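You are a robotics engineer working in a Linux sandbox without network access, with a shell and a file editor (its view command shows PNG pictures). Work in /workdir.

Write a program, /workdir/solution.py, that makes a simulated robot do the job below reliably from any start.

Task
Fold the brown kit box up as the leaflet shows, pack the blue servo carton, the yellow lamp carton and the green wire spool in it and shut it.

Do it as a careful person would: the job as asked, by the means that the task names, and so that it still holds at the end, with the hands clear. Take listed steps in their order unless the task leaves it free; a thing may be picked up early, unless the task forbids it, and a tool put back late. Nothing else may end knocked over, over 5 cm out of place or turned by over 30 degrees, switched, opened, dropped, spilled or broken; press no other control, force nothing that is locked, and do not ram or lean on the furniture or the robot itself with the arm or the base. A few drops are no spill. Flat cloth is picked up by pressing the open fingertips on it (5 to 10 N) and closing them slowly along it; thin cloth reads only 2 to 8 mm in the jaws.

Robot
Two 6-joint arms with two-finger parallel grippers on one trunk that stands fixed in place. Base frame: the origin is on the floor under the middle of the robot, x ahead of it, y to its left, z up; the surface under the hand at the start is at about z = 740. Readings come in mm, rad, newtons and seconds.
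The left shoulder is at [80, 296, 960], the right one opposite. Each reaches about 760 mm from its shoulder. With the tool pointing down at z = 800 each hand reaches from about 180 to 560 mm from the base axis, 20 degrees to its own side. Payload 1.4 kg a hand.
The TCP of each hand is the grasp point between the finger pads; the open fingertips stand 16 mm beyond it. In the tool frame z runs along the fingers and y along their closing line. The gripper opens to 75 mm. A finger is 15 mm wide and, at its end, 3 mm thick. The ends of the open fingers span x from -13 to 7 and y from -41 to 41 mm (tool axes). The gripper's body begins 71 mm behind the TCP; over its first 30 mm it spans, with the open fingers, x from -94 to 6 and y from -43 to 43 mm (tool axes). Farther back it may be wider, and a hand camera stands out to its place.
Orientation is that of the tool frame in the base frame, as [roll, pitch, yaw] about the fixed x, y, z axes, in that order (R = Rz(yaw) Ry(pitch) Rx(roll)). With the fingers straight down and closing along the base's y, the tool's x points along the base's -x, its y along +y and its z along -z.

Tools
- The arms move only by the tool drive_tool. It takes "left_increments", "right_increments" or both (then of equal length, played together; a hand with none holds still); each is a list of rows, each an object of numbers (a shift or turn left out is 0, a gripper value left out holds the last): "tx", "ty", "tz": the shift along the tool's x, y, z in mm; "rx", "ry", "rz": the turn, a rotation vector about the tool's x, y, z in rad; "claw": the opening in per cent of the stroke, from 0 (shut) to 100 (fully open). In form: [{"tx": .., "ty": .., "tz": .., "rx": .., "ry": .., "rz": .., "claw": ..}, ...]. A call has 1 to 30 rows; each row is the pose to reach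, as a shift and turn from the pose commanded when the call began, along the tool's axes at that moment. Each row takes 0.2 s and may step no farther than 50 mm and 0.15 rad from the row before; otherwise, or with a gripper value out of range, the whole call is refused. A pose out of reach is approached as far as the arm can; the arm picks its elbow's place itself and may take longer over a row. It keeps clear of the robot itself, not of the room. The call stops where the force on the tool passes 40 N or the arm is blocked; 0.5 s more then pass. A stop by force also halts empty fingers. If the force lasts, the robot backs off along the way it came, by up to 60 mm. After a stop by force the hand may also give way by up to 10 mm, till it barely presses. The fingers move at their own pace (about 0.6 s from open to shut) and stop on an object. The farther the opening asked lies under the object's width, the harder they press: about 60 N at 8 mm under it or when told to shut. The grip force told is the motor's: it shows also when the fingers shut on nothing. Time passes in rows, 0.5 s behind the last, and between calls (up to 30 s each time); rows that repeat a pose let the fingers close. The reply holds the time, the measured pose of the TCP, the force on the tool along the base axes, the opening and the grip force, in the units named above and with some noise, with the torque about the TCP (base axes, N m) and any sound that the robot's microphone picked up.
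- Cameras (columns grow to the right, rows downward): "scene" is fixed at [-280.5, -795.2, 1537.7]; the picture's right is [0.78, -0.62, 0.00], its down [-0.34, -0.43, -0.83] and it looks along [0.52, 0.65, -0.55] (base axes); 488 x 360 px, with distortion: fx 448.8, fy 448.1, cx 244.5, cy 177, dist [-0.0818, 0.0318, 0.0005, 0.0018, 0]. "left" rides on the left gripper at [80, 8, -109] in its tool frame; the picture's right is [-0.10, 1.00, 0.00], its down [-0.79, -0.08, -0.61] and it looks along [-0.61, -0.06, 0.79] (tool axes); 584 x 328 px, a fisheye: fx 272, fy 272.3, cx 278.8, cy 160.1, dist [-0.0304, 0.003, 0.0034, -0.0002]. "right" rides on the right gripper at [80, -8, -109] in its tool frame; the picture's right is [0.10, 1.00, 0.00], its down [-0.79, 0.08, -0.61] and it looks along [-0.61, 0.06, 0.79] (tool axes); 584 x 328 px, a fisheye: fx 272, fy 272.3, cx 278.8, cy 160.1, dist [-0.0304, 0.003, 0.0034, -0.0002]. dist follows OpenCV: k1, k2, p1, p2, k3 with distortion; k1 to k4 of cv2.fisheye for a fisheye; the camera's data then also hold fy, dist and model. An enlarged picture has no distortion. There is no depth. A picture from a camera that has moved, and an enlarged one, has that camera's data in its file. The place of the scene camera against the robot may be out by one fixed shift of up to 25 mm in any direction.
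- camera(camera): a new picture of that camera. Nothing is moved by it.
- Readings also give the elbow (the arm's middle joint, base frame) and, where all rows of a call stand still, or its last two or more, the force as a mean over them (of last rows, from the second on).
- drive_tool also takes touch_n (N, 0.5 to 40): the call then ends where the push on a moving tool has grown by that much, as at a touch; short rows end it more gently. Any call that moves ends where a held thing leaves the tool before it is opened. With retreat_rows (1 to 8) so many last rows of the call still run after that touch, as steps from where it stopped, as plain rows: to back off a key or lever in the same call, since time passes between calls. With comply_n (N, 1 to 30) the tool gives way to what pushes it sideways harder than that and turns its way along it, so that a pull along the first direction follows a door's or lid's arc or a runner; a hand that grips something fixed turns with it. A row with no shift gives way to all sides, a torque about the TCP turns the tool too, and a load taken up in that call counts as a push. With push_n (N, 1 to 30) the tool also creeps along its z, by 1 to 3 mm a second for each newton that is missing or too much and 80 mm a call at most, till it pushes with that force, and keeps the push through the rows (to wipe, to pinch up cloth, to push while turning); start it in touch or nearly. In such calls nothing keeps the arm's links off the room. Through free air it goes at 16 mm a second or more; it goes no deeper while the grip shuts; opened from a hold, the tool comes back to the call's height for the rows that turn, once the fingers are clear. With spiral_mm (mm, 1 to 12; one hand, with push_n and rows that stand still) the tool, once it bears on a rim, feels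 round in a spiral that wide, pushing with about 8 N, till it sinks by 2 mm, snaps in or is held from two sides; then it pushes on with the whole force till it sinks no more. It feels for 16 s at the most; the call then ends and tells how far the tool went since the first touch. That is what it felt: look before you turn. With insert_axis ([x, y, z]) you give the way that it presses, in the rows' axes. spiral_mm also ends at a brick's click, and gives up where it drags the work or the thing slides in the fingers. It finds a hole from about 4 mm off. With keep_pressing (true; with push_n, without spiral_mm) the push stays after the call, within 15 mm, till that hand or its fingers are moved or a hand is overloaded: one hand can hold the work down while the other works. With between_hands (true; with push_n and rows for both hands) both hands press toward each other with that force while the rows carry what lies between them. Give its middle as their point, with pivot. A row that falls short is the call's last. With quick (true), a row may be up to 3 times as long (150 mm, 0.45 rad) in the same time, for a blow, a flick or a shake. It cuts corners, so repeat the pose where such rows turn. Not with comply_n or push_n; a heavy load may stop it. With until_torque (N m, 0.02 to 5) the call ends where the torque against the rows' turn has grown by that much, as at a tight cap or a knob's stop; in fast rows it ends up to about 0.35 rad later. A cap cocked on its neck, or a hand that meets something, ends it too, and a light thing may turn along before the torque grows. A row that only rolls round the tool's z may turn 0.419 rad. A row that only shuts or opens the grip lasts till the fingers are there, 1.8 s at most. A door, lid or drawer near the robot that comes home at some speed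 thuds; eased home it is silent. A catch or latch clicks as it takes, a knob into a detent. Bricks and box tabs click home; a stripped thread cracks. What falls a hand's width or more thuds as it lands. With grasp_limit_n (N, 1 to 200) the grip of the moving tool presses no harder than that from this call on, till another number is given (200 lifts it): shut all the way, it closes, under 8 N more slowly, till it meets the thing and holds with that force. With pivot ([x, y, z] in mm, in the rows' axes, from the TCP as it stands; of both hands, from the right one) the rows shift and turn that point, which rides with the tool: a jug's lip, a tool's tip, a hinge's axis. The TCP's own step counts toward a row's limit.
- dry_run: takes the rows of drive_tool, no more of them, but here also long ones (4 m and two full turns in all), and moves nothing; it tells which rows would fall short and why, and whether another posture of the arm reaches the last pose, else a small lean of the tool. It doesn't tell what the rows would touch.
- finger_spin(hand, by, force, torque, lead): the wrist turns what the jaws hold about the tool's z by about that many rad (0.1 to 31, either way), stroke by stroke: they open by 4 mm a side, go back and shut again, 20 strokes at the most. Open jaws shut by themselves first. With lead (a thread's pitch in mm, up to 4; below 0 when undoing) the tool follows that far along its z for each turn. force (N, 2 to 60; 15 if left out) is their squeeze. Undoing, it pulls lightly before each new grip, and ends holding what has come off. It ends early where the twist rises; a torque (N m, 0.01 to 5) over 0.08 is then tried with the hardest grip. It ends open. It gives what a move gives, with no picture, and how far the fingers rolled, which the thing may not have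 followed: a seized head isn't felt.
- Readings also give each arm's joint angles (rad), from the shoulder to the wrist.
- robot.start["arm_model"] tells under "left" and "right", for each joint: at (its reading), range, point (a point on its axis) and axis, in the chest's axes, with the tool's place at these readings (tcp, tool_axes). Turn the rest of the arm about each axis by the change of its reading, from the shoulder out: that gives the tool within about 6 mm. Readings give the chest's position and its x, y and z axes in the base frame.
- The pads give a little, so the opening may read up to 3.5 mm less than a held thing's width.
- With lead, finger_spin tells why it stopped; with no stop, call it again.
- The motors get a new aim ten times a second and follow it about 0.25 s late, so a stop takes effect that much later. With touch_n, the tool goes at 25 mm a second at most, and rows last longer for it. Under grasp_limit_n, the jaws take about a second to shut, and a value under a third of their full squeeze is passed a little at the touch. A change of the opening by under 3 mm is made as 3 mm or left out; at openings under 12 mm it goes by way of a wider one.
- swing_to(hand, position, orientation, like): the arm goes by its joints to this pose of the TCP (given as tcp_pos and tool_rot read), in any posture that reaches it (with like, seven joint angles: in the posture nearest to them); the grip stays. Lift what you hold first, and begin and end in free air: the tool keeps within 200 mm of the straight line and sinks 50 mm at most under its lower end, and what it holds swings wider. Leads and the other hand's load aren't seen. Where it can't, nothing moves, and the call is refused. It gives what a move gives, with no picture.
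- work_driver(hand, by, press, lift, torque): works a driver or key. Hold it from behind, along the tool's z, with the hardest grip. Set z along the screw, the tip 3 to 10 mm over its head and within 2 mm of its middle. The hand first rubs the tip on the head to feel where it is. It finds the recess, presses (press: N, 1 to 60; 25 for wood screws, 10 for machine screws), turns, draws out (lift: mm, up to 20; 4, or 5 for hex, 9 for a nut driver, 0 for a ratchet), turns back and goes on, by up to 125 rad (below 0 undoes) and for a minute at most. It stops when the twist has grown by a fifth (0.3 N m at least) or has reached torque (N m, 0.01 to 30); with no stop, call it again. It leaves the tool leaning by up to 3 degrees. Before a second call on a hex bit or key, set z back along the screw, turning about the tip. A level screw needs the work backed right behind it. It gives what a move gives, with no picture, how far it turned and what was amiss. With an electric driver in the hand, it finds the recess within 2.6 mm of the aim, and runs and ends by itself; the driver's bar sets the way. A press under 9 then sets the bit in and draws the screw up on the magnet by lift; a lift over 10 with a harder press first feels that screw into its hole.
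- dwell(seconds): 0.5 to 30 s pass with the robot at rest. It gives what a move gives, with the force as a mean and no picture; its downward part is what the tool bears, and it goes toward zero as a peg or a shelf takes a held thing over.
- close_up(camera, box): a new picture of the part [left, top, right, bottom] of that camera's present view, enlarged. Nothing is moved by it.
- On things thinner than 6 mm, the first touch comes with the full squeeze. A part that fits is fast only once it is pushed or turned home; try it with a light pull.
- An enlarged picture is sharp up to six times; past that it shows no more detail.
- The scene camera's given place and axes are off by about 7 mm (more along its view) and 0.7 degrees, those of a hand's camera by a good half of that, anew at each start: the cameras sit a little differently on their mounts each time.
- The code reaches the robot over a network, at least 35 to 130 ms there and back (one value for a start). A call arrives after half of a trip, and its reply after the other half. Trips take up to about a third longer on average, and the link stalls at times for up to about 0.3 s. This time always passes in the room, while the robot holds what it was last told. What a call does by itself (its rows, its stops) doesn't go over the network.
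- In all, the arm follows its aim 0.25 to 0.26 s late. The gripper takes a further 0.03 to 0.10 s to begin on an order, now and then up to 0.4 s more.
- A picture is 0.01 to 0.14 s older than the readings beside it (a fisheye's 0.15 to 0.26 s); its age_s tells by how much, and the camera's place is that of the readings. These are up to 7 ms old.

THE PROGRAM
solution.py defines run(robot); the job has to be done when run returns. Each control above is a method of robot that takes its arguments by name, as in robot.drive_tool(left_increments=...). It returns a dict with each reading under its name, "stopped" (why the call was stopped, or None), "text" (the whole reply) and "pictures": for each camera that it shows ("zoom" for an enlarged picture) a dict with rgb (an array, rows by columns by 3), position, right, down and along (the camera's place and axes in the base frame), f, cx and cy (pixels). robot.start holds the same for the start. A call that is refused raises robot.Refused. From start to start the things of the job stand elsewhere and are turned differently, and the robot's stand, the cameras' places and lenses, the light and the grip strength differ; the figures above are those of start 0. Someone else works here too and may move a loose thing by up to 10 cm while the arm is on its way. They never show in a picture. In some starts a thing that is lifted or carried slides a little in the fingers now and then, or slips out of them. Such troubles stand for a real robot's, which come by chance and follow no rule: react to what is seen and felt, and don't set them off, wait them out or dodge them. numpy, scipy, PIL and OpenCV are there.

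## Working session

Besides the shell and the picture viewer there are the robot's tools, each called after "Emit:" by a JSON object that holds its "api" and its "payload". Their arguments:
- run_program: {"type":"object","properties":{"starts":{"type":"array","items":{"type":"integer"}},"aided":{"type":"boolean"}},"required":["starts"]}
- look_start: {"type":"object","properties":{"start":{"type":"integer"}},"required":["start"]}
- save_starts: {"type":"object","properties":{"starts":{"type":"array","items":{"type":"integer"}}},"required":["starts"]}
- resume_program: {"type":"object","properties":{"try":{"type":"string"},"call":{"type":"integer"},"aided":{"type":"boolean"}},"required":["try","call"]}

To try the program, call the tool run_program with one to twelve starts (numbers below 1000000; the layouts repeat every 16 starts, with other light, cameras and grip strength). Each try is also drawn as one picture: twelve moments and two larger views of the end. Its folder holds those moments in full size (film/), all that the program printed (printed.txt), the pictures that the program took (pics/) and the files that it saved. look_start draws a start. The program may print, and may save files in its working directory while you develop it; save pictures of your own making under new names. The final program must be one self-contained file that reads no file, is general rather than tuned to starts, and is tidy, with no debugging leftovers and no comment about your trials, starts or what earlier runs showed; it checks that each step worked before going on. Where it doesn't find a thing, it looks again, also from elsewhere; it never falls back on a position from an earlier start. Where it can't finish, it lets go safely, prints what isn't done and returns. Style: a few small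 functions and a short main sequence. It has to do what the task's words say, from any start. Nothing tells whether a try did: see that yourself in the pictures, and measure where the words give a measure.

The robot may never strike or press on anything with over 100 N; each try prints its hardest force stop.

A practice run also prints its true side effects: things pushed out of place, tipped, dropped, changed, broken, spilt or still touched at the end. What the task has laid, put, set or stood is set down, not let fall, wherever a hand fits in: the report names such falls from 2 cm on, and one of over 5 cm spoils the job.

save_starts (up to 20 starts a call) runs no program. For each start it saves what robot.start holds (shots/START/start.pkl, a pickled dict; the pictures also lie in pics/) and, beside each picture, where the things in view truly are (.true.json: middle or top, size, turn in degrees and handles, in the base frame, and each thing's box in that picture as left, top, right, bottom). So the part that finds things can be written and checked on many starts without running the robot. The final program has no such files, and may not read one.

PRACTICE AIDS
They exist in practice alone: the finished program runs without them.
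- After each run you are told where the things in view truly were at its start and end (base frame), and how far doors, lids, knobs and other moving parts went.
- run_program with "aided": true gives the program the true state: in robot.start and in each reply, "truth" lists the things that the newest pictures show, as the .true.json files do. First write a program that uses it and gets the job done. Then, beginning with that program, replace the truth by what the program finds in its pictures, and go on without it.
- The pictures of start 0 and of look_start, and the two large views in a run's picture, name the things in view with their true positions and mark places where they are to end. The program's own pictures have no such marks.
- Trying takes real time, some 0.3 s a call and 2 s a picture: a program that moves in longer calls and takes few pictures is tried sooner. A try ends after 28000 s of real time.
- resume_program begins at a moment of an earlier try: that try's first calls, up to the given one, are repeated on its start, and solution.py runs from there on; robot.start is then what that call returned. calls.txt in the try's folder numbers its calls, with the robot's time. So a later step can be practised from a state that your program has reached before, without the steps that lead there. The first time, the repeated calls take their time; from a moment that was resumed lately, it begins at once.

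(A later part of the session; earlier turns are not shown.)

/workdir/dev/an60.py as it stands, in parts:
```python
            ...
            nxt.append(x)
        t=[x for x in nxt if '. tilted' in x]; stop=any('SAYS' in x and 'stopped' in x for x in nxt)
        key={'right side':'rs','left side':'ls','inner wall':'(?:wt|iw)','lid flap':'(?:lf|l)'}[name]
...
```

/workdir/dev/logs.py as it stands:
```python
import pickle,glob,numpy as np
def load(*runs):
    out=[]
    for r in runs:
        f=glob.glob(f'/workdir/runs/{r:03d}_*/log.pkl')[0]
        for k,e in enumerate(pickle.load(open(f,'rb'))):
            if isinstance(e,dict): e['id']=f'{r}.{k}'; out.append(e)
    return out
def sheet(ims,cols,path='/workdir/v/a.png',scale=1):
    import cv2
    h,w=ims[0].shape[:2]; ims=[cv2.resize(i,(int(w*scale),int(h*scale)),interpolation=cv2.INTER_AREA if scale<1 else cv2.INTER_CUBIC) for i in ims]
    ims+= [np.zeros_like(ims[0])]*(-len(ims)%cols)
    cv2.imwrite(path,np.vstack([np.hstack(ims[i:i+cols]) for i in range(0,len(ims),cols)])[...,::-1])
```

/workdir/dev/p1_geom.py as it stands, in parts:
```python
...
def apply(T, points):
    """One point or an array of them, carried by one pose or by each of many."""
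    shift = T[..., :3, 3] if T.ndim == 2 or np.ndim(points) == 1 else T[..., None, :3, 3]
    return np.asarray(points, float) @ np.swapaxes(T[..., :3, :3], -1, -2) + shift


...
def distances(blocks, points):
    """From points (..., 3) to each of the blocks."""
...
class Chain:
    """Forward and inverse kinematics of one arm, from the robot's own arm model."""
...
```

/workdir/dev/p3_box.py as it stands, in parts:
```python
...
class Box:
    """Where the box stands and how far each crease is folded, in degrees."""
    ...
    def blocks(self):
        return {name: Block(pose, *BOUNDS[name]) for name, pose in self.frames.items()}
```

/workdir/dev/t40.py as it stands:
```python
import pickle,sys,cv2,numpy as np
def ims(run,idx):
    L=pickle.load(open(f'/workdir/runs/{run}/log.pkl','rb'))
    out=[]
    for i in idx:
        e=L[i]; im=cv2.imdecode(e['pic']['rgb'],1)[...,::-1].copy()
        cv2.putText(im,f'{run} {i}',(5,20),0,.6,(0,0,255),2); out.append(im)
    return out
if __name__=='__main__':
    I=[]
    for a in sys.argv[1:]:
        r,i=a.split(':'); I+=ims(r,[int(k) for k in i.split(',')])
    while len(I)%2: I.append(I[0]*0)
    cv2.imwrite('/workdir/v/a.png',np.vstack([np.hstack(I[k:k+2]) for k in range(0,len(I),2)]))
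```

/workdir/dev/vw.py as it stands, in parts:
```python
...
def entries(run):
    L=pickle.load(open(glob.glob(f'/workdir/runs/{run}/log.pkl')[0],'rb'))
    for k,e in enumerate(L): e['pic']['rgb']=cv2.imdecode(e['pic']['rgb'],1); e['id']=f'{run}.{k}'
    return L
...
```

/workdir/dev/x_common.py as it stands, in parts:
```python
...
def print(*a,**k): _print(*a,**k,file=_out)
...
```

```bash
cd /workdir; for f in runs/07[3-7]_start*/dev.txt; do echo -n "$(basename $(dirname $f)): "; grep -E "MARK (pried|front)" $f | sed -E 's/ (rs|rfe|rbe|ls|lfe|lbe|l|bw|rlw|llw|lf)-?[0-9]+//g; s/MARK //; s/ [0-9]+\.[0-9] / /' | tr '\n' ';'; echo; done; sed -n 1,75p dev/p7_lid.py
```

```text
074_start10: pried (372,-60,150) wt27 iw3;front (392,-36,179) fw90 wt90 iw90;
074_start14: pried (398,53,33) wt25;front (399,40,360) fw90 wt90 iw90;
074_start17: pried (408,-58,155) wt27 iw3;pried (398,-43,180) fw52 wt38 iw21;front (402,-47,180) fw90 wt90 iw90;
074_start18: 
074_start19: pried (416,-101,158) wt23;pried (377,-122,176) fw52 wt42 iw60;pried (404,-41,168) fw48 wt44 iw63;pried (406,-40,167) fw48 wt45 iw61;pried (404,-43,167) fw52 wt45 iw66;pried (409,-27,172) fw54 wt41 iw67;
074_start20: 
074_start23: pried (375,-63,150) wt22;front (397,-43,179) fw90 wt90 iw90;
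074_start25: pried (392,-60,159) wt22;front (394,-61,158) fw90 wt90 iw90;
074_start27: pried (419,-105,209) wt32;front (407,-95,183) fw90 wt90 iw90;
074_start28: pried (405,-50,172) wt28;front (404,-53,171) fw90 wt90 iw90;
074_start30: pried (387,-64,151) wt30;front (385,-68,151) fw90 wt90 iw90;
074_start8: pried (398,47,6) wt21 iw3;pried (373,18,5) fw50 wt37 iw25;front (376,1,10) fw90 wt90 iw90;
075_start12: pried (391,-141,156) wt29;front (327,-227,187) fw90 wt90 iw90;
075_start13: pried (390,-15,158) wt30;front (389,-17,158) fw90 wt90 iw90;
075_start16: pried (377,-57,151) wt28;front (395,-43,179) fw90 wt90 iw90;
075_start18: 
075_start19: pried (413,-100,158) wt26;front (384,-77,165) fw90 wt90 iw90;
075_start20: pried (405,2,38) wt25;front (411,-13,18) fw90 wt90 iw90;
075_start21: pried (394,-56,162) wt25;front (392,-56,161) fw90 wt90 iw90;
075_start22: pried (380,-28,158) wt21;front (378,-31,157) fw90 wt90 iw90;
075_start25: pried (404,26,34) wt28;front (419,-117,8) fw90 wt90 iw90;
075_start31: pried (396,-85,201) wt25;front (401,-41,180) fw90 wt90 iw90;
076_start18: pried (405,-76,164) wt24;front (406,-54,177) fw90 wt90 iw90;
076_start22: pried (381,-47,158) wt24 iw3;front (381,-50,158) fw90 wt90 iw90;
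076_start25: pried (394,-69,180) wt21 iw3;front (395,-66,180) fw90 wt90 iw90;
076_start33: pried (395,-64,154) wt24;front (392,-65,154) fw90 wt90 iw90;
076_start34: pried (403,-126,185) wt27;front (405,-126,186) fw90 wt90 iw90;
076_start36: pried (389,-65,143) wt29;pried (366,-26,166) fw90 wt90 iw90;front (385,-13,163) fw90 wt90 iw90;
076_start39: pried (410,-58,156) wt23;front (414,-58,155) fw90 wt90 iw90;
076_start40: pried (398,58,8) wt26 iw4;front (391,55,358) fw90 wt90 iw90;
076_start42: pried (373,-34,48) wt23;pried (403,-179,350) fw90 wt90 iw90;front (405,-177,350) fw90 wt90 iw90;
076_start43: pried (383,-77,155) wt30;front (404,-88,171) fw90 wt90 iw90;
076_start45: pried (410,-18,152) wt22;front (411,20,164) fw90 wt90 iw90;
076_start46: pried (383,-58,151) wt26 iw3;front (398,-42,179) fw90 wt90 iw90;
077_start48: 
077_start50: pried (397,-111,185) wt21;front (391,-61,177) fw90 wt90 iw90;
077_start51: pried (407,-93,155) wt26 iw5;front (414,-80,169) fw90 wt90 iw90;
077_start52: pried (399,19,22) wt29;pried (357,15,3) fw51 wt35 iw65;pried (358,15,4) fw49 wt44 iw67;
077_start53: pried (402,-78,159) wt20 iw3;pried (392,-46,173) fw50 wt54 iw33;front (409,-37,166) fw90 wt90 iw90;
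077_start56: pried (378,-82,162) wt48;pried (377,-82,163) fw5 wt54 iw19;pried (370,-13,164) fw39 wt47 iw9;pried (371,-19,164) wt62 iw33;pried (374,-18,164) wt67 iw28;pried (372,-14,164) fw3 wt65 iw31;
077_start58: pried (416,-104,150) wt22;front (403,-116,181) fw90 wt90 iw90;
077_start59: pried (404,-141,185) wt22 iw3;front (404,-143,183) fw90 wt90 iw90;
077_start60: pried (400,-126,158) wt25;front (329,-234,188) fw90 wt90 iw90;
077_start61: pried (386,6,144) wt22;front (370,-11,147) fw90 wt90 iw90;
077_start62: pried (422,-76,148) wt24 iw3;front (397,-40,179) fw90 wt90 iw90;
077_start63: 


# ---------------------------------------------------------------- the lid

SHUT, STUCK, AJAR = (dict(zip(BACK, angles)) for angles in ((90, 90, 90), (87, 80, 88), (50, 45, 55)))
# Creases of the back wall and the lid; how far along the lid and under it the fingertips are; their push.
LIFT = ((5, 3, 172, 2, 0.3), (10, 14, 160, 4, 0.5), (12, 30, 135, 4, 0.7), (12, 43, 90, 4, 0.7), (12, 52, 45, 4, 0.7),
        (14, 52, 8, 4, 1), (32, 40, 6, 4, 3), (52, 34, 6, 4, 4), (72, 32, 6, 4, 4.5), (91, 32, 6, 4, 6))


def raise_lid(rig):
    """Slip the shut fingers under the flap and push the lid and the back wall up. A flap too steep for that is stroked down first."""
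    print('RAISE LID')
    along, tilt, lean, side = grid((-30, 0, 30), (46, 52, 58), np.arange(-40, 41, 5), (1, -1))
    turns = rot(X, -tilt) @ rot(Y, lean) @ rot(Z, 90 + 90 * side) @ DOWN
    tips, steep = np.c_[low_corner(turns), 0 * side, 0 * side + TIP_Z], int(rig.box.angles["lid flap"] > 48)

    def stages_for(box):
        stages, sag = [], [min(box.angles[name], 0) for name in BACK[:2]]
        low = [(150, -9), (165, -6), (185, -6)] * steep + [(212, -10), (184, -7.5)]
        for wall, lid, spot, under, force in (*((*sag, *tip, 0) for tip in low), *LIFT):
            bent = box.folded({"back wall": wall, "lid": lid})
            tip = apply(inv(box.pose) @ bent.frame("lid"), (spot, 0, -under))
            poses = box.pose @ frame(tip + np.multiply.outer(along, X), turns) @ frame(-tips)
            stages.append(Stage(bent, poses, 0, force * bent.frame("lid", lid * (spot > 20))[:3, 2]))
        return from_above(stages)

    work = Work(stages_for, ["table", *BACK], abs(lean) / 80 + abs(along) / 150 + abs(tilt - 55) / 40)
    hand, stages, _ = take_places(rig, work, holding(rig, (-50, -55), (50, 0)), "back wall")
    bend(hand, stages, 3)
    rig.ask("dwell", seconds=6)
    trace(hand, 'held')
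    leave(hand, frame(rig.box.pose[:3, :3] @ (0, 130, 10)) @ hand.goal)
    review(hand, {"back wall": 40, "lid": 23, **dict([("lid flap", 28)] * steep), **{name: 88 for name in EARS if "back" in name}})


def lowering():
    """The work of the hand behind the lid: one finger pushes it over near its hinge, the other comes to rest on the back wall."""
    along, lean, side = grid((-30, 0, 30), np.arange(-30, 31, 5), (1, -1))

    def stages_for(box):
        wall, lid, stages = max(box.angles["back wall"], 38), max(box.angles["lid"], 23), []
        for angles, off, tilt, width, force in (((wall, lid), 45, 58, 10, 0), ((wall, lid), 12, 58, 10, 0), ((wall / 2 + 45, lid * 0.75 + 13), 0, 55, 20, 1.5),
                                                ((90, lid / 2 + 26), 0, 50, 36, 3.5), ((90, lid / 4 + 41), 0, 47, 38, 4.5),
                                                ((90, 52), 0, 45, 38, 5), ((90, 62), 0, 45, 38, 5.5)):
            bent = box.folded({"back wall": angles[0], "lid": max(angles[1], lid)})
            turns = rot(X, -tilt) @ rot(Y, lean) @ rot(Z, 90 + 90 * side) @ DOWN
            tips = np.c_[low_corner(turns), side * (width / 2 + 1.5), 0 * side + TIP_Z]
            tip = apply(inv(box.pose) @ bent.frame("lid"), (30, 0, -CARD / 2)) + off * Y
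            poses = box.pose @ frame(tip + np.multiply.outer(along, X), turns) @ frame(-tips)
            stages.append(Stage(bent, poses, width, force * bent.frame("lid")[:3, 2]))
        return stages

    return Work(stages_for, BACK, abs(lean) / 60 + abs(along) / 150)


def tucking():
    """The work of the hand in front: it holds the front wall down, straddles the flap's crease, leads the flap in and presses the lid."""
    along, lean, side = grid((-30, 0, 30), np.arange(-35, 36, 5), (1, -1))

    def stages_for(box):
        flap = box.angles["lid flap"]

        def stage(state, tip, tilt, width, force=(0, 0, 0)):
            turns = rot(X, tilt) @ rot(Y, lean) @ rot(Z, 90 + 90 * side) @ DOWN
            tips = np.c_[low_corner(turns), -side * (width / 2 + 1), 0 * side + TIP_Z]
            return Stage(state, box.pose @ frame(np.add(tip, np.multiply.outer(along, X)), turns) @ frame(-tips), width, box.pose[:3, :3] @ force)

        def straddle(lid, angle, loose=0, tilt=None, down=1):
            bent = box.folded(dict(zip(BACK, (90, max(lid, min(box.angles["lid"], 77)), angle))))
            panels = [inv(box.pose) @ bent.frame(name) for name in BACK[1:]]
            top, front = apply(panels[0], (131, 0, -CARD / 2)), apply(panels[1], (27, 0, -CARD / 2))
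            _, y, z = top - front
            force = -0.11 * (angle - flap) * panels[0][:3, 0] * (tilt is None) - down * Z
            return stage(bent, top, np.degrees(np.arctan2(z, y)) if tilt is None else tilt, np.hypot(y, z) + loose, force)
```

```bash
cd /workdir/dev; python3 t40.py 077_start52:83,84,101,102,103,104,105,106; grep -n "1258\|126[0-9]\.\|127[0-9]\.\|131[0-9]\." ../runs/077_start52/calls.txt | cut -c1-200 | head -30; sed -n 440,450p ../runs/077_start52/dev.txt | cut -c1-200
```

```text
610:610 1258.2 s drive_tool
612:612 1260.7 s drive_tool
613:613 1262.3 s drive_tool
614:614 1263.9 s drive_tool
615:615 1265.3 s drive_tool
616:616 1266.7 s drive_tool
617:617 1268.9 s drive_tool
618:618 1270.6 s drive_tool
619:619 1272.6 s drive_tool
620:620 1274.4 s drive_tool
621:621 1275.3 s swing_to
622:622 1276.4 s dwell
623:623 1276.6 s camera
635:635 1310.0 s camera
636:636 1315.7 s drive_tool
637:637 1317.3 s drive_tool
638:638 1318.8 s drive_tool
     . [ 0.  0. -9.] [ 0.3  0.9 -8.9] lag[-10.6  -8.8 -23.9] [-12.2   6.1   2.1] w34  fw92 wt36 iw65 rfe130 lfe129
     . [ 0.  0. -9.] [ 0.4  0.8 -9. ] lag[-11.5 -10.8 -29.1] [-12.3   6.1   2.1] w32  fw92 wt17 iw87 rfe127 lfe130
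    see102 r t1276 27/192 (347,16,6) wt45 iw62 rs90 ls76 | true (337,72,6) wt30 iw75 bw-3 rs78 rfe96 ls92 lfe103 | amiss wt iw l lf rs rlw lbe llw
  apart [0. 0. 0. 0. 0.]
    see103 r t1285 10/214 (359,24,2) wt45 iw62 ls81 | true (337,72,6) wt30 iw75 rs78 rfe96 ls92 lfe102 | amiss wt iw l lf rs ls lfe lbe llw
  apart [0. 0. 0. 0. 0.]
    see104 r t1293 14/185 (361,21,8) fw15 wt42 iw15 ls83 | true (337,73,6) fw50 wt30 iw74 rs78 rfe96 ls92 lfe102 | amiss b fw iw l lf rs rfe rbe rlw ls lfe lbe llw
  apart [0. 0. 0. 0. 0.]
    see105 r t1301 19/258 (367,14,6) fw90 wt90 iw90 rfe90 ls91 lfe90 | true (337,73,6) fw50 wt30 iw74 bw-3 rs78 rfe96 lfe102 | amiss fw wt bw l lf rs rbe rlw ls lbe llw
  apart [0. 0. 0. 0. 0.]
    see106 r t1310 31/189 (358,11,6) fw92 wt89 iw90 rs90 rfe90 ls74 lfe90 | true (337,73,6) fw50 wt30 iw74 bw-3 rs78 rfe96 ls92 lfe102 | amiss fw wt lf rs lfe lbe llw
```

View /workdir/v/a.png

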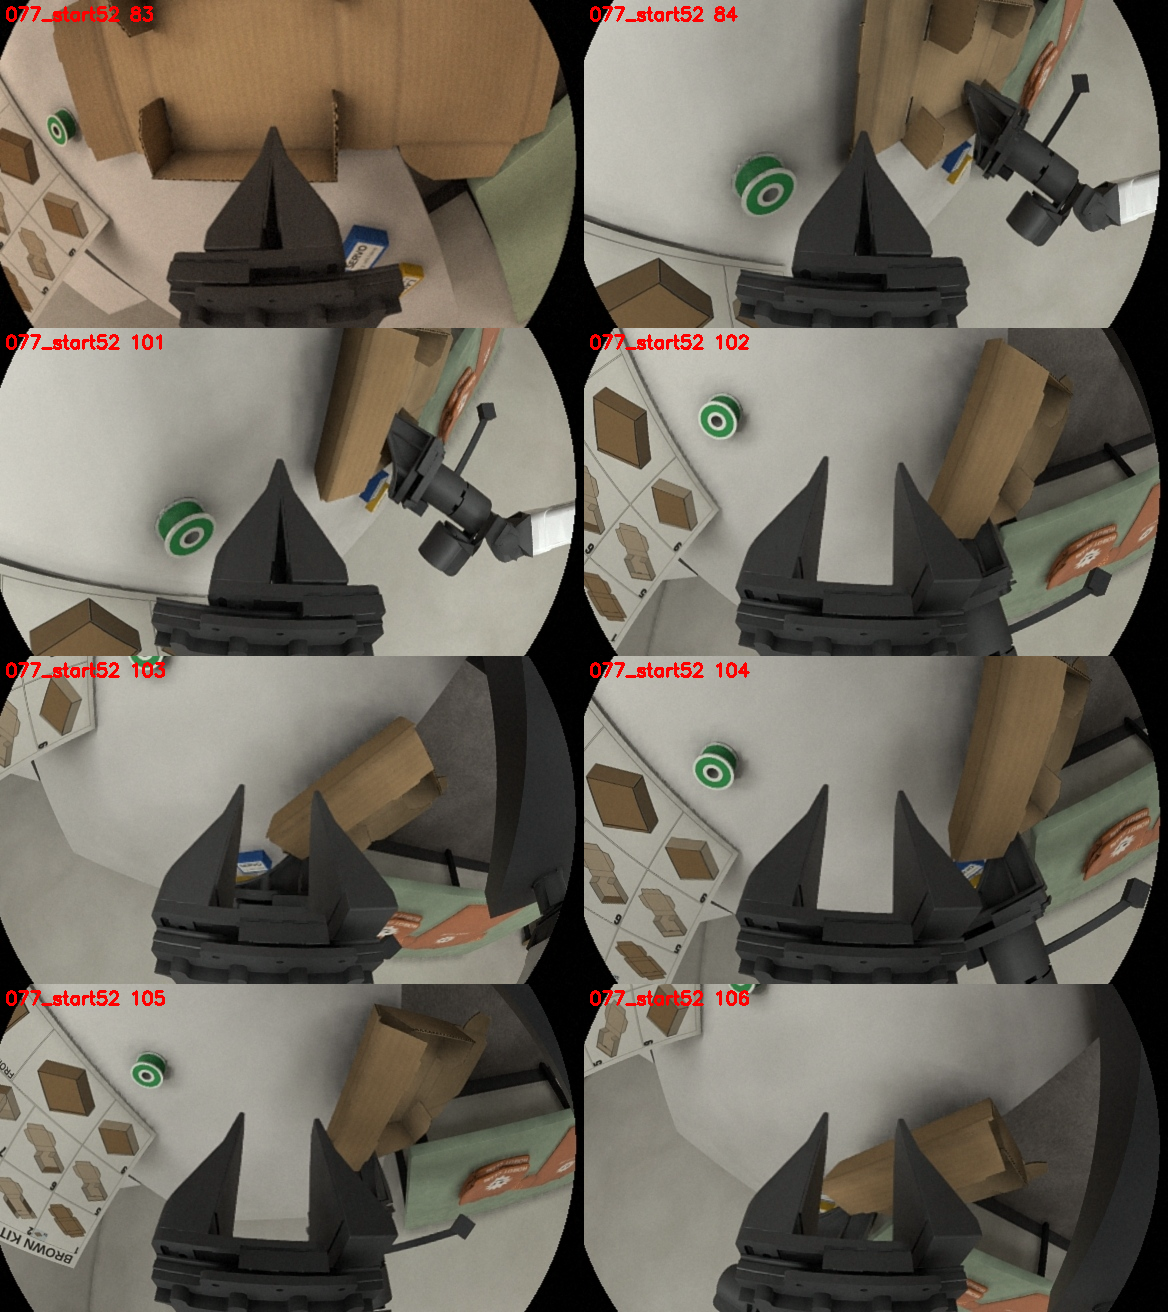

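```bash
cd /workdir/dev; cat p4_hand.py
```

```text
# ---------------------------------------------------------------- the hands

FURNITURE = {"table": Block(np.eye(4), (-2000, -2000, 0), (2000, 2000, TABLE_Z)),
             "shelf": Block(np.eye(4), (-200, -445, 805), (192, 445, 885)),
             "trunk": Block(np.eye(4), (-200, -110, 0), (80, 110, 2000)),
             "left post": Block(np.eye(4), (10, 250, 885), (115, 350, 1000)),
             "right post": Block(np.eye(4), (10, -350, 885), (115, -250, 1000))}


class Trouble(Exception):
    """A move did not work, or cannot be done as things stand."""


class Stage(NamedTuple):
    """A moment in a hand's work: the box's state, the tool's pose or a choice of poses, its opening and its push."""
    box: Box
    pose: np.ndarray
    width: float = 0
    force: np.ndarray = np.zeros(3)


class Work(NamedTuple):
    """A choice of paths for a hand: their stages for a given box, what the fingers may touch, and each path's cost."""
    stages_for: Callable
    touched: list
    cost: np.ndarray

    def path(self, box, n):
        return [stage._replace(pose=stage.pose[n]) for stage in self.stages_for(box)]


def linger(rows, count):
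    return rows + rows[-1:] * count


class Hand:
    """One arm. Poses are true poses in the base frame; the readings' errors are calibrated out."""

    STIFFNESS = np.array([80.0, 80.0, 80.0, 10.0, 10.0, 10.0])
    FLEX = np.array([0, 0.0005, 0.002, 0.008, 0.008, 0])
    FRICTION = np.array([0.003, 0.006, 0.004, 0.003, 0.003, 0.004])
    MOST_YIELD = 0.29

    def __init__(self, rig, side):
        start = rig.robot.start
        self.rig, self.side, self.nominal, self.chain = rig, side, Chain(start, side), Chain(start, side)
        self.lead, self.load = np.zeros((2, 6))
        self.command = self.reading()
        self.goal, self.width, self.unsure = self.pose(), self.opening(), True
        self.mount = inv(self.reading()) @ camera_pose(start["pictures"][side])
        self.lens = start["pictures"][side]
        self.grey = table_grey(self.lens["rgb"])

    @property
    def other(self):
        return self.rig.hands[self.side == "left"]

    def pointing(self, position, tilt, roll):
        """The pose in which the fingers point down and, by the tilt, away from the arm's base."""
        away = np.asarray(position)[..., :2] - self.chain.base
        heading = np.degrees(np.arctan2(away[..., 1], away[..., 0]))
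        return frame(position, rot(Z, heading) @ rot(Y, 180 - tilt) @ rot(Z, roll))

    def reading(self):
        rotation = Rotation.from_euler("xyz", self.rig.reply[self.side + "_tool_rot"])
        return frame(self.rig.reply[self.side + "_tcp_pos"], rotation.as_matrix())

    def opening(self):
        return self.rig.reply[self.side + "_gripper_width"]

    def balls(self, pose=None):
        return self.chain.balls(self.goal if pose is None else pose, self.width)

    def torque(self):
        """What the joints press with, from how far they trail their command."""
        lag = self.nominal.solve(self.command)[0] - self.nominal.solve(self.reading())[0]
        return self.STIFFNESS * (lag - np.clip(lag, -0.008, 0.008))

    def pose(self, reading=None):
        """The true pose now, or for an earlier reading in free air."""
        reading, torque = (self.reading(), self.torque()) if reading is None else (reading, 0)
        q = self.nominal.solve(reading)[0]
        return self.chain.pose(q + self.FLEX * (self.chain.gravity(q) - torque)) @ inv(self.nominal.pose(q)) @ reading

    def command_for(self, pose):
        q = self.chain.solve(pose)[0]
        aim = q - self.FLEX * (self.chain.gravity(q) - self.load) + self.lead + self.load / self.STIFFNESS
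        return self.nominal.pose(aim) @ inv(self.chain.pose(q)) @ pose

    def plan(self, pose, width=None, force=(0, 0, 0), point=(0, 0, TIP_Z), step=20.0):
        """Commands and openings that lead to a pose in which the tool's point presses with a force.

        Each joint is led by what its friction holds it back, and by what it yields under the force."""
        width = self.width if width is None else width
        q, end = self.chain.solve(self.goal)[0], self.chain.solve(pose)[0]
        J = self.chain.jacobian(end)
        load = J.T @ np.r_[force, np.cross(pose[:3, :3] @ point, force)] / 1000
        load /= max(1, norm(J[3:] @ (load / self.STIFFNESS)) / self.MOST_YIELD)
        d, give = log6(inv(self.goal) @ pose), J @ ((load - self.load) / self.STIFFNESS)
        count = int(max((norm(d[:3]) + norm(give[:3])) / step, (norm(d[3:]) + norm(give[3:])) / min(0.125, step * 0.008),
                        abs(width - self.width) / 40)) + 1
        start, rows = (self.goal, self.load, self.width), []
        for k in np.arange(1, count + 1) / count:
            self.goal = start[0] @ exp6(d * k)
            self.load, self.width = start[1] + k * (load - start[1]), start[2] + k * (width - start[2])
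            last, q = q, self.chain.solve(self.goal)[0]
            self.lead = np.clip(self.lead + 2 * (q - last), -self.FRICTION, self.FRICTION)
            rows.append((self.command_for(self.goal), self.width))
        return rows

    def followed(self):
        """Whether the last call ran as commanded; if not, the hand takes its bearings from where it is."""
        stopped, complaints = self.rig.reply["stopped"], re.findall(self.side + " hand out of reach.*", self.rig.reply["text"])
        short = max(map(float, re.findall(r"short by ([\d.]+) mm", " ".join(complaints))), default=0)
        self.unsure |= bool(stopped or complaints)
        if stopped:
            self.command, self.load = self.reading(), np.zeros(6)
            self.goal = self.pose()
        elif short > 15:
            self.goal = self.pose()
            self.command = self.command_for(self.goal)
        return not stopped and short <= 15

    def increments(self, rows):
        steps = [[*log6(inv(self.command) @ command), np.clip(width / 0.75, 0, 100)] for command, width in rows]
        self.command = rows[-1][0]
        return {self.side + "_increments": [dict(zip(("tx", "ty", "tz", "rx", "ry", "rz", "claw"), map(float, s))) for s in steps]}

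    def drive(self, rows, grip=200, others=()):
        """Play the rows, along with those of the other hand; False where the robot stopped them."""
        count = max(len(rows), len(others))
        jobs = [(hand, own + own[-1:] * (count - len(own))) for hand, own in ((self, rows), (self.other, others)) if own]
        for k in range(0, count, 30):
            call = {key: value for hand, own in jobs for key, value in hand.increments(own[k:k + 30]).items()}
            self.rig.ask("drive_tool", **call, grasp_limit_n=grip)
            if not all([hand.followed() for hand in self.rig.hands]):
                return False
        return True

    def shortfall(self, point):
        """The force that would take the tool's point the rest of the way to its goal."""
        J = self.chain.jacobian(self.chain.solve(self.goal)[0])
        J = J[:3] + np.cross(J[3:].T, self.goal[:3, :3] @ point).T
        return np.linalg.solve(J / self.STIFFNESS @ J.T / 1000, apply(self.goal, point) - apply(self.pose(), point))

    def move(self, *poses, grip=200, **how):
        return self.drive([row for pose in poses for row in self.plan(pose, **how)], grip)

    def swing(self, pose):
        """Go through free air by the joints; this also makes the commanded pose known."""
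        self.goal, (self.lead, self.load) = pose, np.zeros((2, 6))
        self.command = self.command_for(pose)
        self.rig.ask("swing_to", hand=self.side, position=self.command[:3, 3].tolist(),
                     orientation=Rotation.from_matrix(self.command[:3, :3]).as_euler("xyz").tolist())
        self.unsure = False

    def clearance(self, poses, width, box, touched=()):
        """Least distance to the box and the other things; the fingers may touch the named ones."""
        balls, blocks = self.chain.balls(poses, width)[..., :-Chain.UPPER_BALLS, :], {**box.blocks(), **self.rig.things}
        near = distances(blocks.values(), balls[..., :3])
        near[..., :Chain.FINGER_BALLS, [name in touched for name in blocks]] = np.inf
        return (near.min(-1) - balls[..., 3]).min(-1)

    def shortlist(self, stages, touched, cost, least=-np.inf, margin=6):
        """The paths through the stages that this arm can follow, best first, and their ease: 1 is easy, 0 is at a limit.

        Their ease less their cost is above the least."""
        q, room = self.chain.solve(np.stack([stage.pose for stage in stages], 1))
        ease = np.minimum(np.minimum(room / 0.3, (2.55 - q[..., 2]) / 0.4).min(-1), 1)
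        ease[abs(np.diff(q, axis=1)).max((1, 2)) > 2] = 0
        order = np.argsort(cost - ease + self.rig.random.uniform(0, 0.1, len(ease)))
        floor = np.maximum(0, least + cost)
        order, found = order[(ease > floor)[order]], np.zeros(0, int)
        while len(order) and len(found) < 150:
            some, order = order[:200], order[200:]
            for box, poses, width, force in stages:
                if not len(some):
                    break
                ease[some] = np.minimum(ease[some], self.clearance(poses[some], width, box, touched) / margin)
                backed = self.rig.inland(apply(poses[some], (width / 2 * Y, -width / 2 * Y))).max(-1) > 45
                some = some[(ease > floor)[some] & (backed | (force[2] > -8))]
            found = np.r_[found, some]
        found = found[np.argsort((cost - ease)[found])]
        return found, ease[found]

    def route(self, pose, width):
        """Poses along a way by the joints that keeps clear of everything; two bends in it are tried here and there."""
        start, end = self.chain.solve(self.goal)[0], self.chain.solve(pose)[0]
        avoid, random = self.other.balls(), self.rig.random
        bends, best = np.linspace(start, end, 5)[[1, 3]], (np.inf, None)
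        for trial in range(300):
            tried = bends + (trial > 0) * random.normal(0, random.choice((0.05, 0.15, 0.35)), (2, 6)) * random.permutation((trial % 2, 1))[:, None]
            stops = [start, *np.clip(tried, self.chain.low + 0.08, self.chain.high - 0.08), end]
            T = np.concatenate([[self.goal], *map(self.chain.sweep, stops, stops[1:])])
            free = np.minimum(self.clearance(T, width, self.rig.box), gap(self.chain.balls(T, width), avoid) - 20)
            steps = np.arange(len(T))
            lack = np.minimum(25, np.minimum(free[0] + 2 * steps, free[-1] + 2 * steps[::-1]) - 4) - free
            if lack.clip(0).sum() + len(T) / 2 < best[0]:
                bends, best = tried, (lack.clip(0).sum() + len(T) / 2, lack.max(), [*T[1:-1], pose])
            if best[1] <= 0:
                break
        return best[2] if best[1] < 15 else None

    def travel(self, pose, width=None, first=False):
        """Go to a pose by a free way. An idle other hand makes room for that, unless this one has to go first."""
        for step in (37, 37, 20, 10):
            width = self.width if width is None else width
            way = self.route(pose, width)
            if way is None and not first and not self.other.load.any():
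                self.other.park(True)
            elif way and self.move(*way, width=width, step=step):
                if norm(self.pose()[:3, 3] - pose[:3, 3]) > 9: print('  ASTRAY', self.side, log6(inv(self.pose()) @ pose) * [1, 1, 1, 57, 57, 57], self.unsure)
                return self.swing(pose) if self.unsure or norm(self.pose()[:3, 3] - pose[:3, 3]) > 15 else None
        raise Trouble(f"no free way for the {self.side} hand")

    def park(self, first=False):
        homes = self.pointing(np.array([(250, 400, 1000), (250, 320, 1010), (270, 240, 1020)]) * (1, -self.chain.sign, 1), 0, 0)
        home = homes[self.clearance(homes, 75, self.rig.box).clip(max=35).argmax()]
        if norm(log6(inv(self.goal) @ home)) > 1:
            self.travel(home, first=first)

    def let_go(self):
        """If the hand is low enough to be at something, open it a little and draw it back along its fingers."""
        self.width = self.opening()
        if self.goal[2, 3] < TABLE_Z + 170:
            self.drive(linger(self.plan(self.goal, min(self.width + 20, 75)), 2))
            self.move(frame(25 * Z) @ self.goal @ frame(-65 * Z))

    def sight(self, pose):
        return Sight(self.lens, pose @ self.mount, np.vstack([self.balls(pose), self.other.balls()]))

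    def view(self):
        self.rig.ask("dwell", seconds=0.5)
        picture, pose = self.rig.robot.camera(camera=self.side)["pictures"][self.side], self.pose()
        return View(picture, pose @ self.mount, np.vstack([self.balls(pose), self.other.balls()]), self.grey)


class Rig:
    """The robot, its last readings, and what is known of the box, the table and the things on it."""

    def __init__(self, robot):
        self.robot, self.reply, self.random = robot, robot.start, np.random.default_rng(0)
        self.box, self.doubt, self.locked = Box(np.eye(4)), dict.fromkeys(CREASES, 0.0), {}
        self.things, self.edge, self.clicks, self.packed = dict(FURNITURE), np.eye(4), 0, {}
        self.hands = [Hand(self, "left"), Hand(self, "right")]

    def ask(self, control, **arguments):
        try:
            self.reply = getattr(self.robot, control)(**arguments)
        except self.robot.Refused as refusal:
            raise Trouble(refusal) from refusal
        self.clicks += self.reply["text"].count("click")

    def inland(self, points):
        """How far beyond the table's near edge the points lie."""
        return apply(inv(self.edge), points)[..., 0]
```

```bash
cd /workdir/dev; export OMP_NUM_THREADS=1; grep -n "class Chain" -A95 p1_geom.py | grep -n -i "ball" ; sed -n '/^def gripper_balls/,/^class/p' p1_geom.py | head -40; cat p3_box.py | head -90; cat > t91.py <<'E'
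from vw import *
import re
for run,ks in (('077_start52',(84,93,101)),):
    L=entries(run)
    for k in ks:
        e=L[k]; b=Box(*e['prior']); bl=b.blocks(); B=e['balls'][0][:-Chain.UPPER_BALLS]
        d=distances(bl.values(),B[:,:3])-B[:,3:]
        print(k,{n:(round(d[:,j].min(),1),d[:,j].argmin()) for j,n in enumerate(bl) if d[:,j].min()<15},Chain.FINGER_BALLS)
        print(np.c_[apply(inv(b.pose),B[:Chain.FINGER_BALLS+3,:3]),B[:Chain.FINGER_BALLS+3,3]].round())
E
python3 t91.py
```

```text
5:100-    FINGER_BALLS, UPPER_BALLS = 10, 3
80:175-    def balls(self, T, opening):
81:176-        """Balls (x, y, z, radius) that cover the hand, the wrist and the forearm at tool poses (..., 4, 4)."""


# ---------------------------------------------------------------- the box

CARD = 3.0


def strip(*half):
    """A panel that is symmetric about the blank's long axis, from its right half."""
    return [*half, *[(-x, y) for x, y in half[::-1]]]


# Name: parent, a point on the crease, the way from the crease into the flat panel, outline. The box frame lies
# under the middle of the base, with x toward the right side and y toward the lid.
PANELS = {
    "base": (None, (0, 0), (1, 0), strip((91.5, -81.5), (91.5, 81.5))),
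    "front wall": ("base", (0, -81.5), (0, -1), strip((92.2, -129.5), (92.2, -81.5))),
    "wall top": ("front wall", (0, -129.5), (0, -1), strip((88.6, -136.4), (89, -129.5))),
    "inner wall": ("wall top", (0, -136.4), (0, -1),
                   strip((33, -182.1), (35, -185.2), (65, -185.2), (67, -182.1), (85.9, -182.1), (88.6, -136.4))),
    "back wall": ("base", (0, 81.5), (0, 1), strip((91.4, 81.5), (91.4, 130))),
    "lid": ("back wall", (0, 130), (0, 1), strip((87.4, 130), (87.4, 282.8))),
    "lid flap": ("lid", (0, 282.8), (0, 1), strip((82, 282.8), (70.4, 322.7))),
}
for word, s in (("right", 1), ("left", -1)):
    for name, parent, crease, way, outline in (
            ("side", "base", (91.5, 0), (1, 0), [(91.5, -78.4), (139.5, -78.4), (139.5, 78.4), (91.5, 78.4)]),
            ("front ear", word + " side", (116, -78.4), (0, -1),
             [(95.1, -137.8), (127.6, -137.8), (137.6, -117.7), (137.6, -78.4), (95.1, -78.4)]),
            ("back ear", word + " side", (116, 78.4), (0, 1),
             [(94.8, 78.4), (137.5, 78.4), (137.5, 114.1), (127.4, 134.2), (94.8, 134.2)]),
            ("lid wing", "lid", (87.4, 220), (1, 0), [(87.4, 136.1), (95.3, 138.5), (103.7, 144.2), (112.4, 154.4), (120.4, 167.4),
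                                                      (126.8, 180.8), (126.8, 260.8), (87.4, 276.2)])):
        PANELS[f"{word} {name}"] = (parent, (s * crease[0], crease[1]), (s * way[0], way[1]), [(s * x, y) for x, y in outline[::s]])


def crease_frame(name):
    """A panel's frame in the flat blank: x from its crease into it, y along the crease, z out of its inner face."""
    _, point, way, _ = PANELS[name]
    return frame((*point, CARD / 2), np.c_[(*way, 0), np.cross(Z, (*way, 0)), Z])


CREASES = list(PANELS)[1:]
JOINTS = {name: (inv(crease_frame(parent)) if parent else np.eye(4)) @ crease_frame(name) for name, (parent, *_) in PANELS.items()}
OUTLINES = {name: apply(inv(crease_frame(name)), [(x, y, CARD / 2) for x, y in PANELS[name][3]]) for name in PANELS}
BOUNDS = {name: (points.min(0) - CARD / 2 * Z, points.max(0) + CARD / 2 * Z) for name, points in OUTLINES.items()}


class Box:
    """Where the box stands and how far each crease is folded, in degrees."""

    def __init__(self, pose, angles=None):
        self.pose, self.angles = pose, {**dict.fromkeys(PANELS, 0.0), **(angles or {})}

    def folded(self, angles):
        return Box(self.pose, {**self.angles, **angles})

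    def at(self, pose):
        return Box(pose, self.angles)

    def changed(self, change):
        """The box shifted along its x and y, turned, and with each crease folded further."""
        return Box(self.pose @ level(*change[:3]),
                   {name: self.angles[name] + more for name, more in zip(CREASES, change[3:])})

    @cached_property
    def frames(self):
        frames, turns = {None: self.pose}, frame(rotation=rot(-Y, [self.angles[name] for name in PANELS]))
        for (name, (parent, *_)), turn in zip(PANELS.items(), turns):
            frames[name] = frames[parent] @ JOINTS[name] @ turn
        return {name: frames[name] for name in PANELS}

    def frame(self, name, angle=None):
        """A panel's frame in the base frame; with an angle, as if its own crease were folded that far."""
        return self.frames[name] if angle is None else self.frames[name] @ frame(rotation=rot(-Y, angle - self.angles[name]))

    def blocks(self):
        return {name: Block(pose, *BOUNDS[name]) for name, pose in self.frames.items()}
84 {'base': (np.float64(-1.3), np.int64(0)), 'right side': (np.float64(-1.5), np.int64(4)), 'right back ear': (np.float64(6.0), np.int64(2))} 10
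[[48. 45.  8.  6.]
 [54. 49. 21. 11.]
 [57. 55. 42. 15.]
 [68. 51. 30.  9.]
 [77. 57. 49. 13.]
 [48. 42.  8.  6.]
 [54. 43. 22. 11.]
 [57. 43. 44. 15.]
 [68. 43. 31.  9.]
 [77. 43. 51. 13.]
 [59. 40. 77. 17.]
 [59. 67. 73. 17.]
 [83. 39. 76. 17.]]
93 {'base': (np.float64(-2.7), np.int64(0)), 'right side': (np.float64(2.0), np.int64(15)), 'right back ear': (np.float64(4.3), np.int64(13))} 10
[[42. 37.  6.  6.]
 [47. 43. 19. 11.]
 [48. 53. 39. 15.]
 [60. 47. 29.  9.]
 [68. 56. 47. 13.]
 [42. 34.  7.  6.]
 [46. 37. 21. 11.]
 [48. 41. 43. 15.]
 [60. 39. 31.  9.]
 [68. 43. 51. 13.]
 [48. 44. 76. 17.]
 [48. 71. 67. 17.]
 [72. 44. 76. 17.]]
101 {'base': (np.float64(-3.0), np.int64(0)), 'right side': (np.float64(1.5), np.int64(13)), 'right back ear': (np.float64(7.5), np.int64(11))} 10
[[44. 36.  6.  6.]
 [51. 38. 19. 11.]
 [57. 46. 39. 15.]
 [65. 35. 29.  9.]
 [76. 39. 47. 13.]
 [43. 33.  7.  6.]
 [48. 34. 21. 11.]
 [51. 36. 43. 15.]
 [61. 29. 31.  9.]
 [69. 28. 51. 13.]
 [52. 39. 76. 17.]
 [66. 61. 67. 17.]
 [73. 26. 76. 17.]]
```

```bash
cd /workdir; grep -n "PRY inner" -A9 runs/077_start56/dev.txt | cut -c1-150 | head -80; echo; grep -h -A8 "PRY inner" runs/07[4-7]_start*/dev.txt | grep tilted | sed -E 's/ (rs|rfe|rbe|ls|lfe|lbe|l|bw|rlw|llw|lf)-?[0-9]+//g; s/     . tilted//' | tr '\n' ';'; echo; grep -h -A14 "RAISE LID" runs/07[4-7]_start*/dev.txt | grep -E "lf[3-9][0-9]" | head -20 | cut -c1-160
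```

```text
292:PRY inner wall
293-  plan (365,41,173) 0.89 left way None
294-    see75 l t892 110/36 (360,47,172) rs73 | true (356,48,172) wt0 ls81 | amiss ls
295-  along 20.0 lean 0 side -1 tilt 42
296-     . squeezed w68  wt1 ls81
297-     . tilted w47  wt7 lfe98
298-    see76 l t908 182/34 (365,42,173) rs77 | true (366,43,173)  | amiss l
299:PRY inner wall
300-  plan (365,42,173) 0.86 left way None
301-    see77 l t913 136/12 (366,41,173)  | true (366,43,173)  
302-  along 20.0 lean -6 side -1 tilt 42
303-     . squeezed w66  
304-     . tilted w48  wt38 iw11 lfe90
305-    see78 l t931 193/40 (366,25,174) bw4 l-5 lfe90 lbe97 | true (370,25,174) bw0 l0 lbe92 | amiss l
306:PRY inner wall
307-  plan (366,25,174) 0.95 left way None
308-    see79 l t937 177/17 (368,24,174)  | true (370,25,174) bw0 l0 lbe92 | amiss l
309-  along 20.0 lean 0 side -1 tilt 42
310-     . squeezed w67  bw-0 l0 rbe96 lbe92
311-     . tilted w48  wt52 iw12 bw-1 l0 rbe96 lfe84 lbe92
312-    see80 l t954 210/81 (370,12,175) lfe81 | true (372,15,175) bw-0 l0 lbe92 | amiss b l llw
313:PRY inner wall
314-  plan (370,12,175) 0.88 left way None
315-    see81 l t958 141/14 (372,13,175)  | true (372,15,175) bw-0 l0 
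316-  along 13.33333333333333 lean -6 side -1 tilt 42
317-     . squeezed w67  wt23 bw-0 l0 lbe92
318-     . tilted w35  wt89 iw14 bw-0 l0 lbe92
319-    see82 l t974 234/19 (370,12,175) wt49 | true (372,14,175) l0 
320-PUSH left front ear
321-  plan (370,12,175) 0.03 left way None
322-    see83 r t984 175/23 (370,14,175)  | true (372,14,175)  

 w43  wt7; w54  wt48 iw14; w47  wt59 iw11; w54  wt14; w50  wt54 iw13; w52  wt49 iw13; w45  wt58 iw11; w49  wt43 iw9; w45  wt55 iw11; w24  wt6 iw-2; w48  wt32 iw12; w48  wt38 iw12; w58  wt34 iw10; w56  wt35 iw11; w52  wt39 iw12; w48  wt35 iw12; w51  wt40 iw12; w50  wt38 iw11; w46  wt48 iw15; w53  wt48 iw14; w49  wt53 iw12; w49  wt5 iw-1; w42  wt7 iw-1; w47  wt32 iw12; w43  wt44 iw25; w45  wt52 iw25; w42  wt6; w47  wt37 iw13; w49  wt55 iw16; w46  wt12 iw-0; w48  wt45 iw12; w45  wt56 iw13; w48  wt35 iw11; w46  wt51 iw12; w51  wt48 iw12; w45  wt55 iw12; w41  wt50 iw14; w48  wt66 iw13; w37  wt6; w49  wt31 iw12; w46  wt42 iw18; w44  wt51 iw18; w56  wt17 iw14; w48  wt15 iw14; w59  wt20 iw13; w60  wt21 iw13; w59  wt21 iw13; w63  wt24 iw13; w59  wt23 iw12; w59  wt24 iw12; w61  wt25 iw13; w57  wt32 iw14; w59  wt28 iw10; w61  wt30 iw12; w59  wt30 iw11; w62  wt27 iw9; w58  wt31 iw12; w58  wt31 iw11; w57  wt31 iw11; w56  wt31 iw11; w58  wt31 iw11; w56  wt31 iw11; w58  wt31 iw12; w57  wt31 iw11; w59  wt32 iw12; w57  wt32 iw11; w57  wt32 iw12; w58  wt33 iw11; w57  wt40 iw13; w60  wt37 iw10; w58  wt36 iw10; w55  wt42 iw12; w60  wt39 iw10; w58  wt39 iw10; w59  wt39 iw10; w56  wt38 iw10; w52  wt44 iw11; w58  wt42 iw10; w57  wt40 iw9; w59  wt42 iw10; w56  wt40 iw10; w57  wt41 iw10; w50  wt13 iw-1; w51  wt48 iw10; w49  wt64 iw10; w39  wt13; w51  wt53 iw12; w40  wt12; w42  wt36 iw17; w43  wt41 iw29; w48  wt12; w53  wt53 iw12; w56  wt41 iw14; w48  wt46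 iw11; w49  wt63 iw12; w42  wt8; w43  wt10; w52  wt44 iw12; w51  wt60 iw15; w58  wt25 iw14; w57  wt31 iw14; w57  wt35 iw13; w48  wt33 iw11; w56  wt36 iw15; w47  wt34 iw14; w46  wt41 iw18; w45  wt45 iw22; w51  wt58 iw12; w47  wt46 iw12; w45  wt52 iw12; w51  wt40 iw12; w51  wt49 iw12; w51  wt58 iw12; w48  wt39 iw10; w48  wt44 iw11; w47  wt59 iw12; w46  wt47 iw14; w44  wt58 iw12; w46  wt48 iw13; w49  wt56 iw12; w53  wt12; w48  wt37 iw11; w48  wt44 iw10; w46  wt61 iw9; w54  wt15; w50  wt52 iw11; w47  wt3 iw-1; w45  wt4; w43  wt26 iw17; w53  wt48 iw17; w49  wt62 iw20; w49  wt51 iw10; w46  wt45 iw14; w45  wt56 iw12; w42  wt16; w49  wt52 iw9; w51  wt52 iw9; w44  wt60 iw8; w31  wt11; w49  wt45 iw11; w43  wt54 iw18; w48  wt42 iw10; w45  wt53 iw12; w47  wt7; w48  wt38 iw11; w48  wt52 iw12; w35  wt89 iw14; w17  wt15; w47  wt49 iw9; w37  wt0; w42  wt0; w40  wt3 iw-2; w33  wt9 iw-1; w43 stopped in row 9 (right hand): fw0 wt17 iw-1; w47  wt51 iw9; w29  wt13; w50  wt49 iw10; w44  wt56 iw12; w55  wt53 iw14; w48  wt8; w47  wt33 iw11; w51  wt51 iw12;
     . [ 0.  -0.   0.3] [-0.   0.2  0.6] lag[ 1.5 -2.5 -1.1] [-0.   0.2  0.1]   lf40
     . [ 0.  -0.2  0.5] [-0.  -0.4  0.2] lag[ 0.4 -3.   1.6] [ 1.1  0.3 -0.2]   bw10 l9 lf41
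     . [0. 0. 0.] [0. 0. 0.] lag[ 0.7 -0.7  0.5] [0. 0. 0.]   lf35
     . [0. 0. 0.] [ 0.1 -0.1  0. ] lag[ 0.  -0.7  0.6] [-0. -0. -0.]   lf35
     . [0. 0. 0.] [ 0.1 -0.2  0. ] lag[0.4 1.3 1. ] [-0.3  0.3 -0. ]   lf35
     . [ 0.  -0.2  0.5] [ 0.1 -0.2  0.2] lag[-0.6 -3.3  1.4] [-0.6  0.4 -0.2]   l10 lf42
     . [ 0.  -0.5  0.5] [ 0.2 -0.8  0.2] lag[-2.5 -6.3 -6.6] [-1.   0.8 -0.1]   l42 lf36
     . [ 0.  -0.6  0.4] [ 0.5 -2.6 -1.4] lag[  0.3   7.8 -10.8] [-1.8  0.8 -0.1]   l55 lf35
     . [ 0.  -0.6  0.4] [ 0.4 -1.6 -2.4] lag[1.4 3.  2.9] [-1.4  0.8 -0.1]   l49 lf35
     . [ 0.  -0.6  0.3] [ 0.2 -0.4 -1.5] lag[-0.9 -3.9  5.6] [-1.3  0.9 -0.1]   bw6 l51 lf34
    see90 l t1094 87/1 (401,-24,179)  | true (403,-21,179) lf66 
     . [ 0.  -0.   0.3] [-0.2 -0.1  0.2] lag[ 0.3 -0.5  0.6] [ 0.4 -0.1 -0.1]   l2 lf38
     . [ 0.  -0.2  0.5] [-0.2 -0.1  0.2] lag[ 1.2 -2.5  1.8] [ 0.5 -0.1 -0.2]   l9 lf40
    see93 l t1163 99/8 (395,-22,179)  | true (399,-18,179) wt81 iw98 lf66 
     . [ 0.  -0.2  0.5] [-0.2 -0.7  0. ] lag[ 1.4 -2.   0.8] [ 0.9  0.5 -0. ]   wt81 iw98 bw10 l10 lf39
     . [ 0.  -0.6  0.4] [-0.4 -2.6 -1.4] lag[ 0.3  6.  -9.2] [ 1.3 -0.2  0. ]   wt81 iw98 bw10 l52 lf32
     . [ 0.  -0.6  0.3] [-0.3 -1.9 -2.3] lag[-1.  -2.6  5.4] [ 1.2 -0.1  0.1]   wt81 iw98 bw7 l49 lf31
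     . [ 0.  -0.6  0.3] [-0.4 -2.1 -1.7] lag[-1.7 -0.7  6.5] [ 1.3 -0.   0. ]   wt81 iw98 bw8 l48 lf31
     . [ 0.  -0.   0.3] [-0.2  0.3  0.2] lag[ 1.3 -3.8  1.5] [0.2 0.5 0.1]   lf34
     . [ 0.  -0.2  0.5] [-0.1 -0.1  0.2] lag[ 1.6 -1.8  1.1] [ 0.4  0.7 -0. ]   l10 lf36
```

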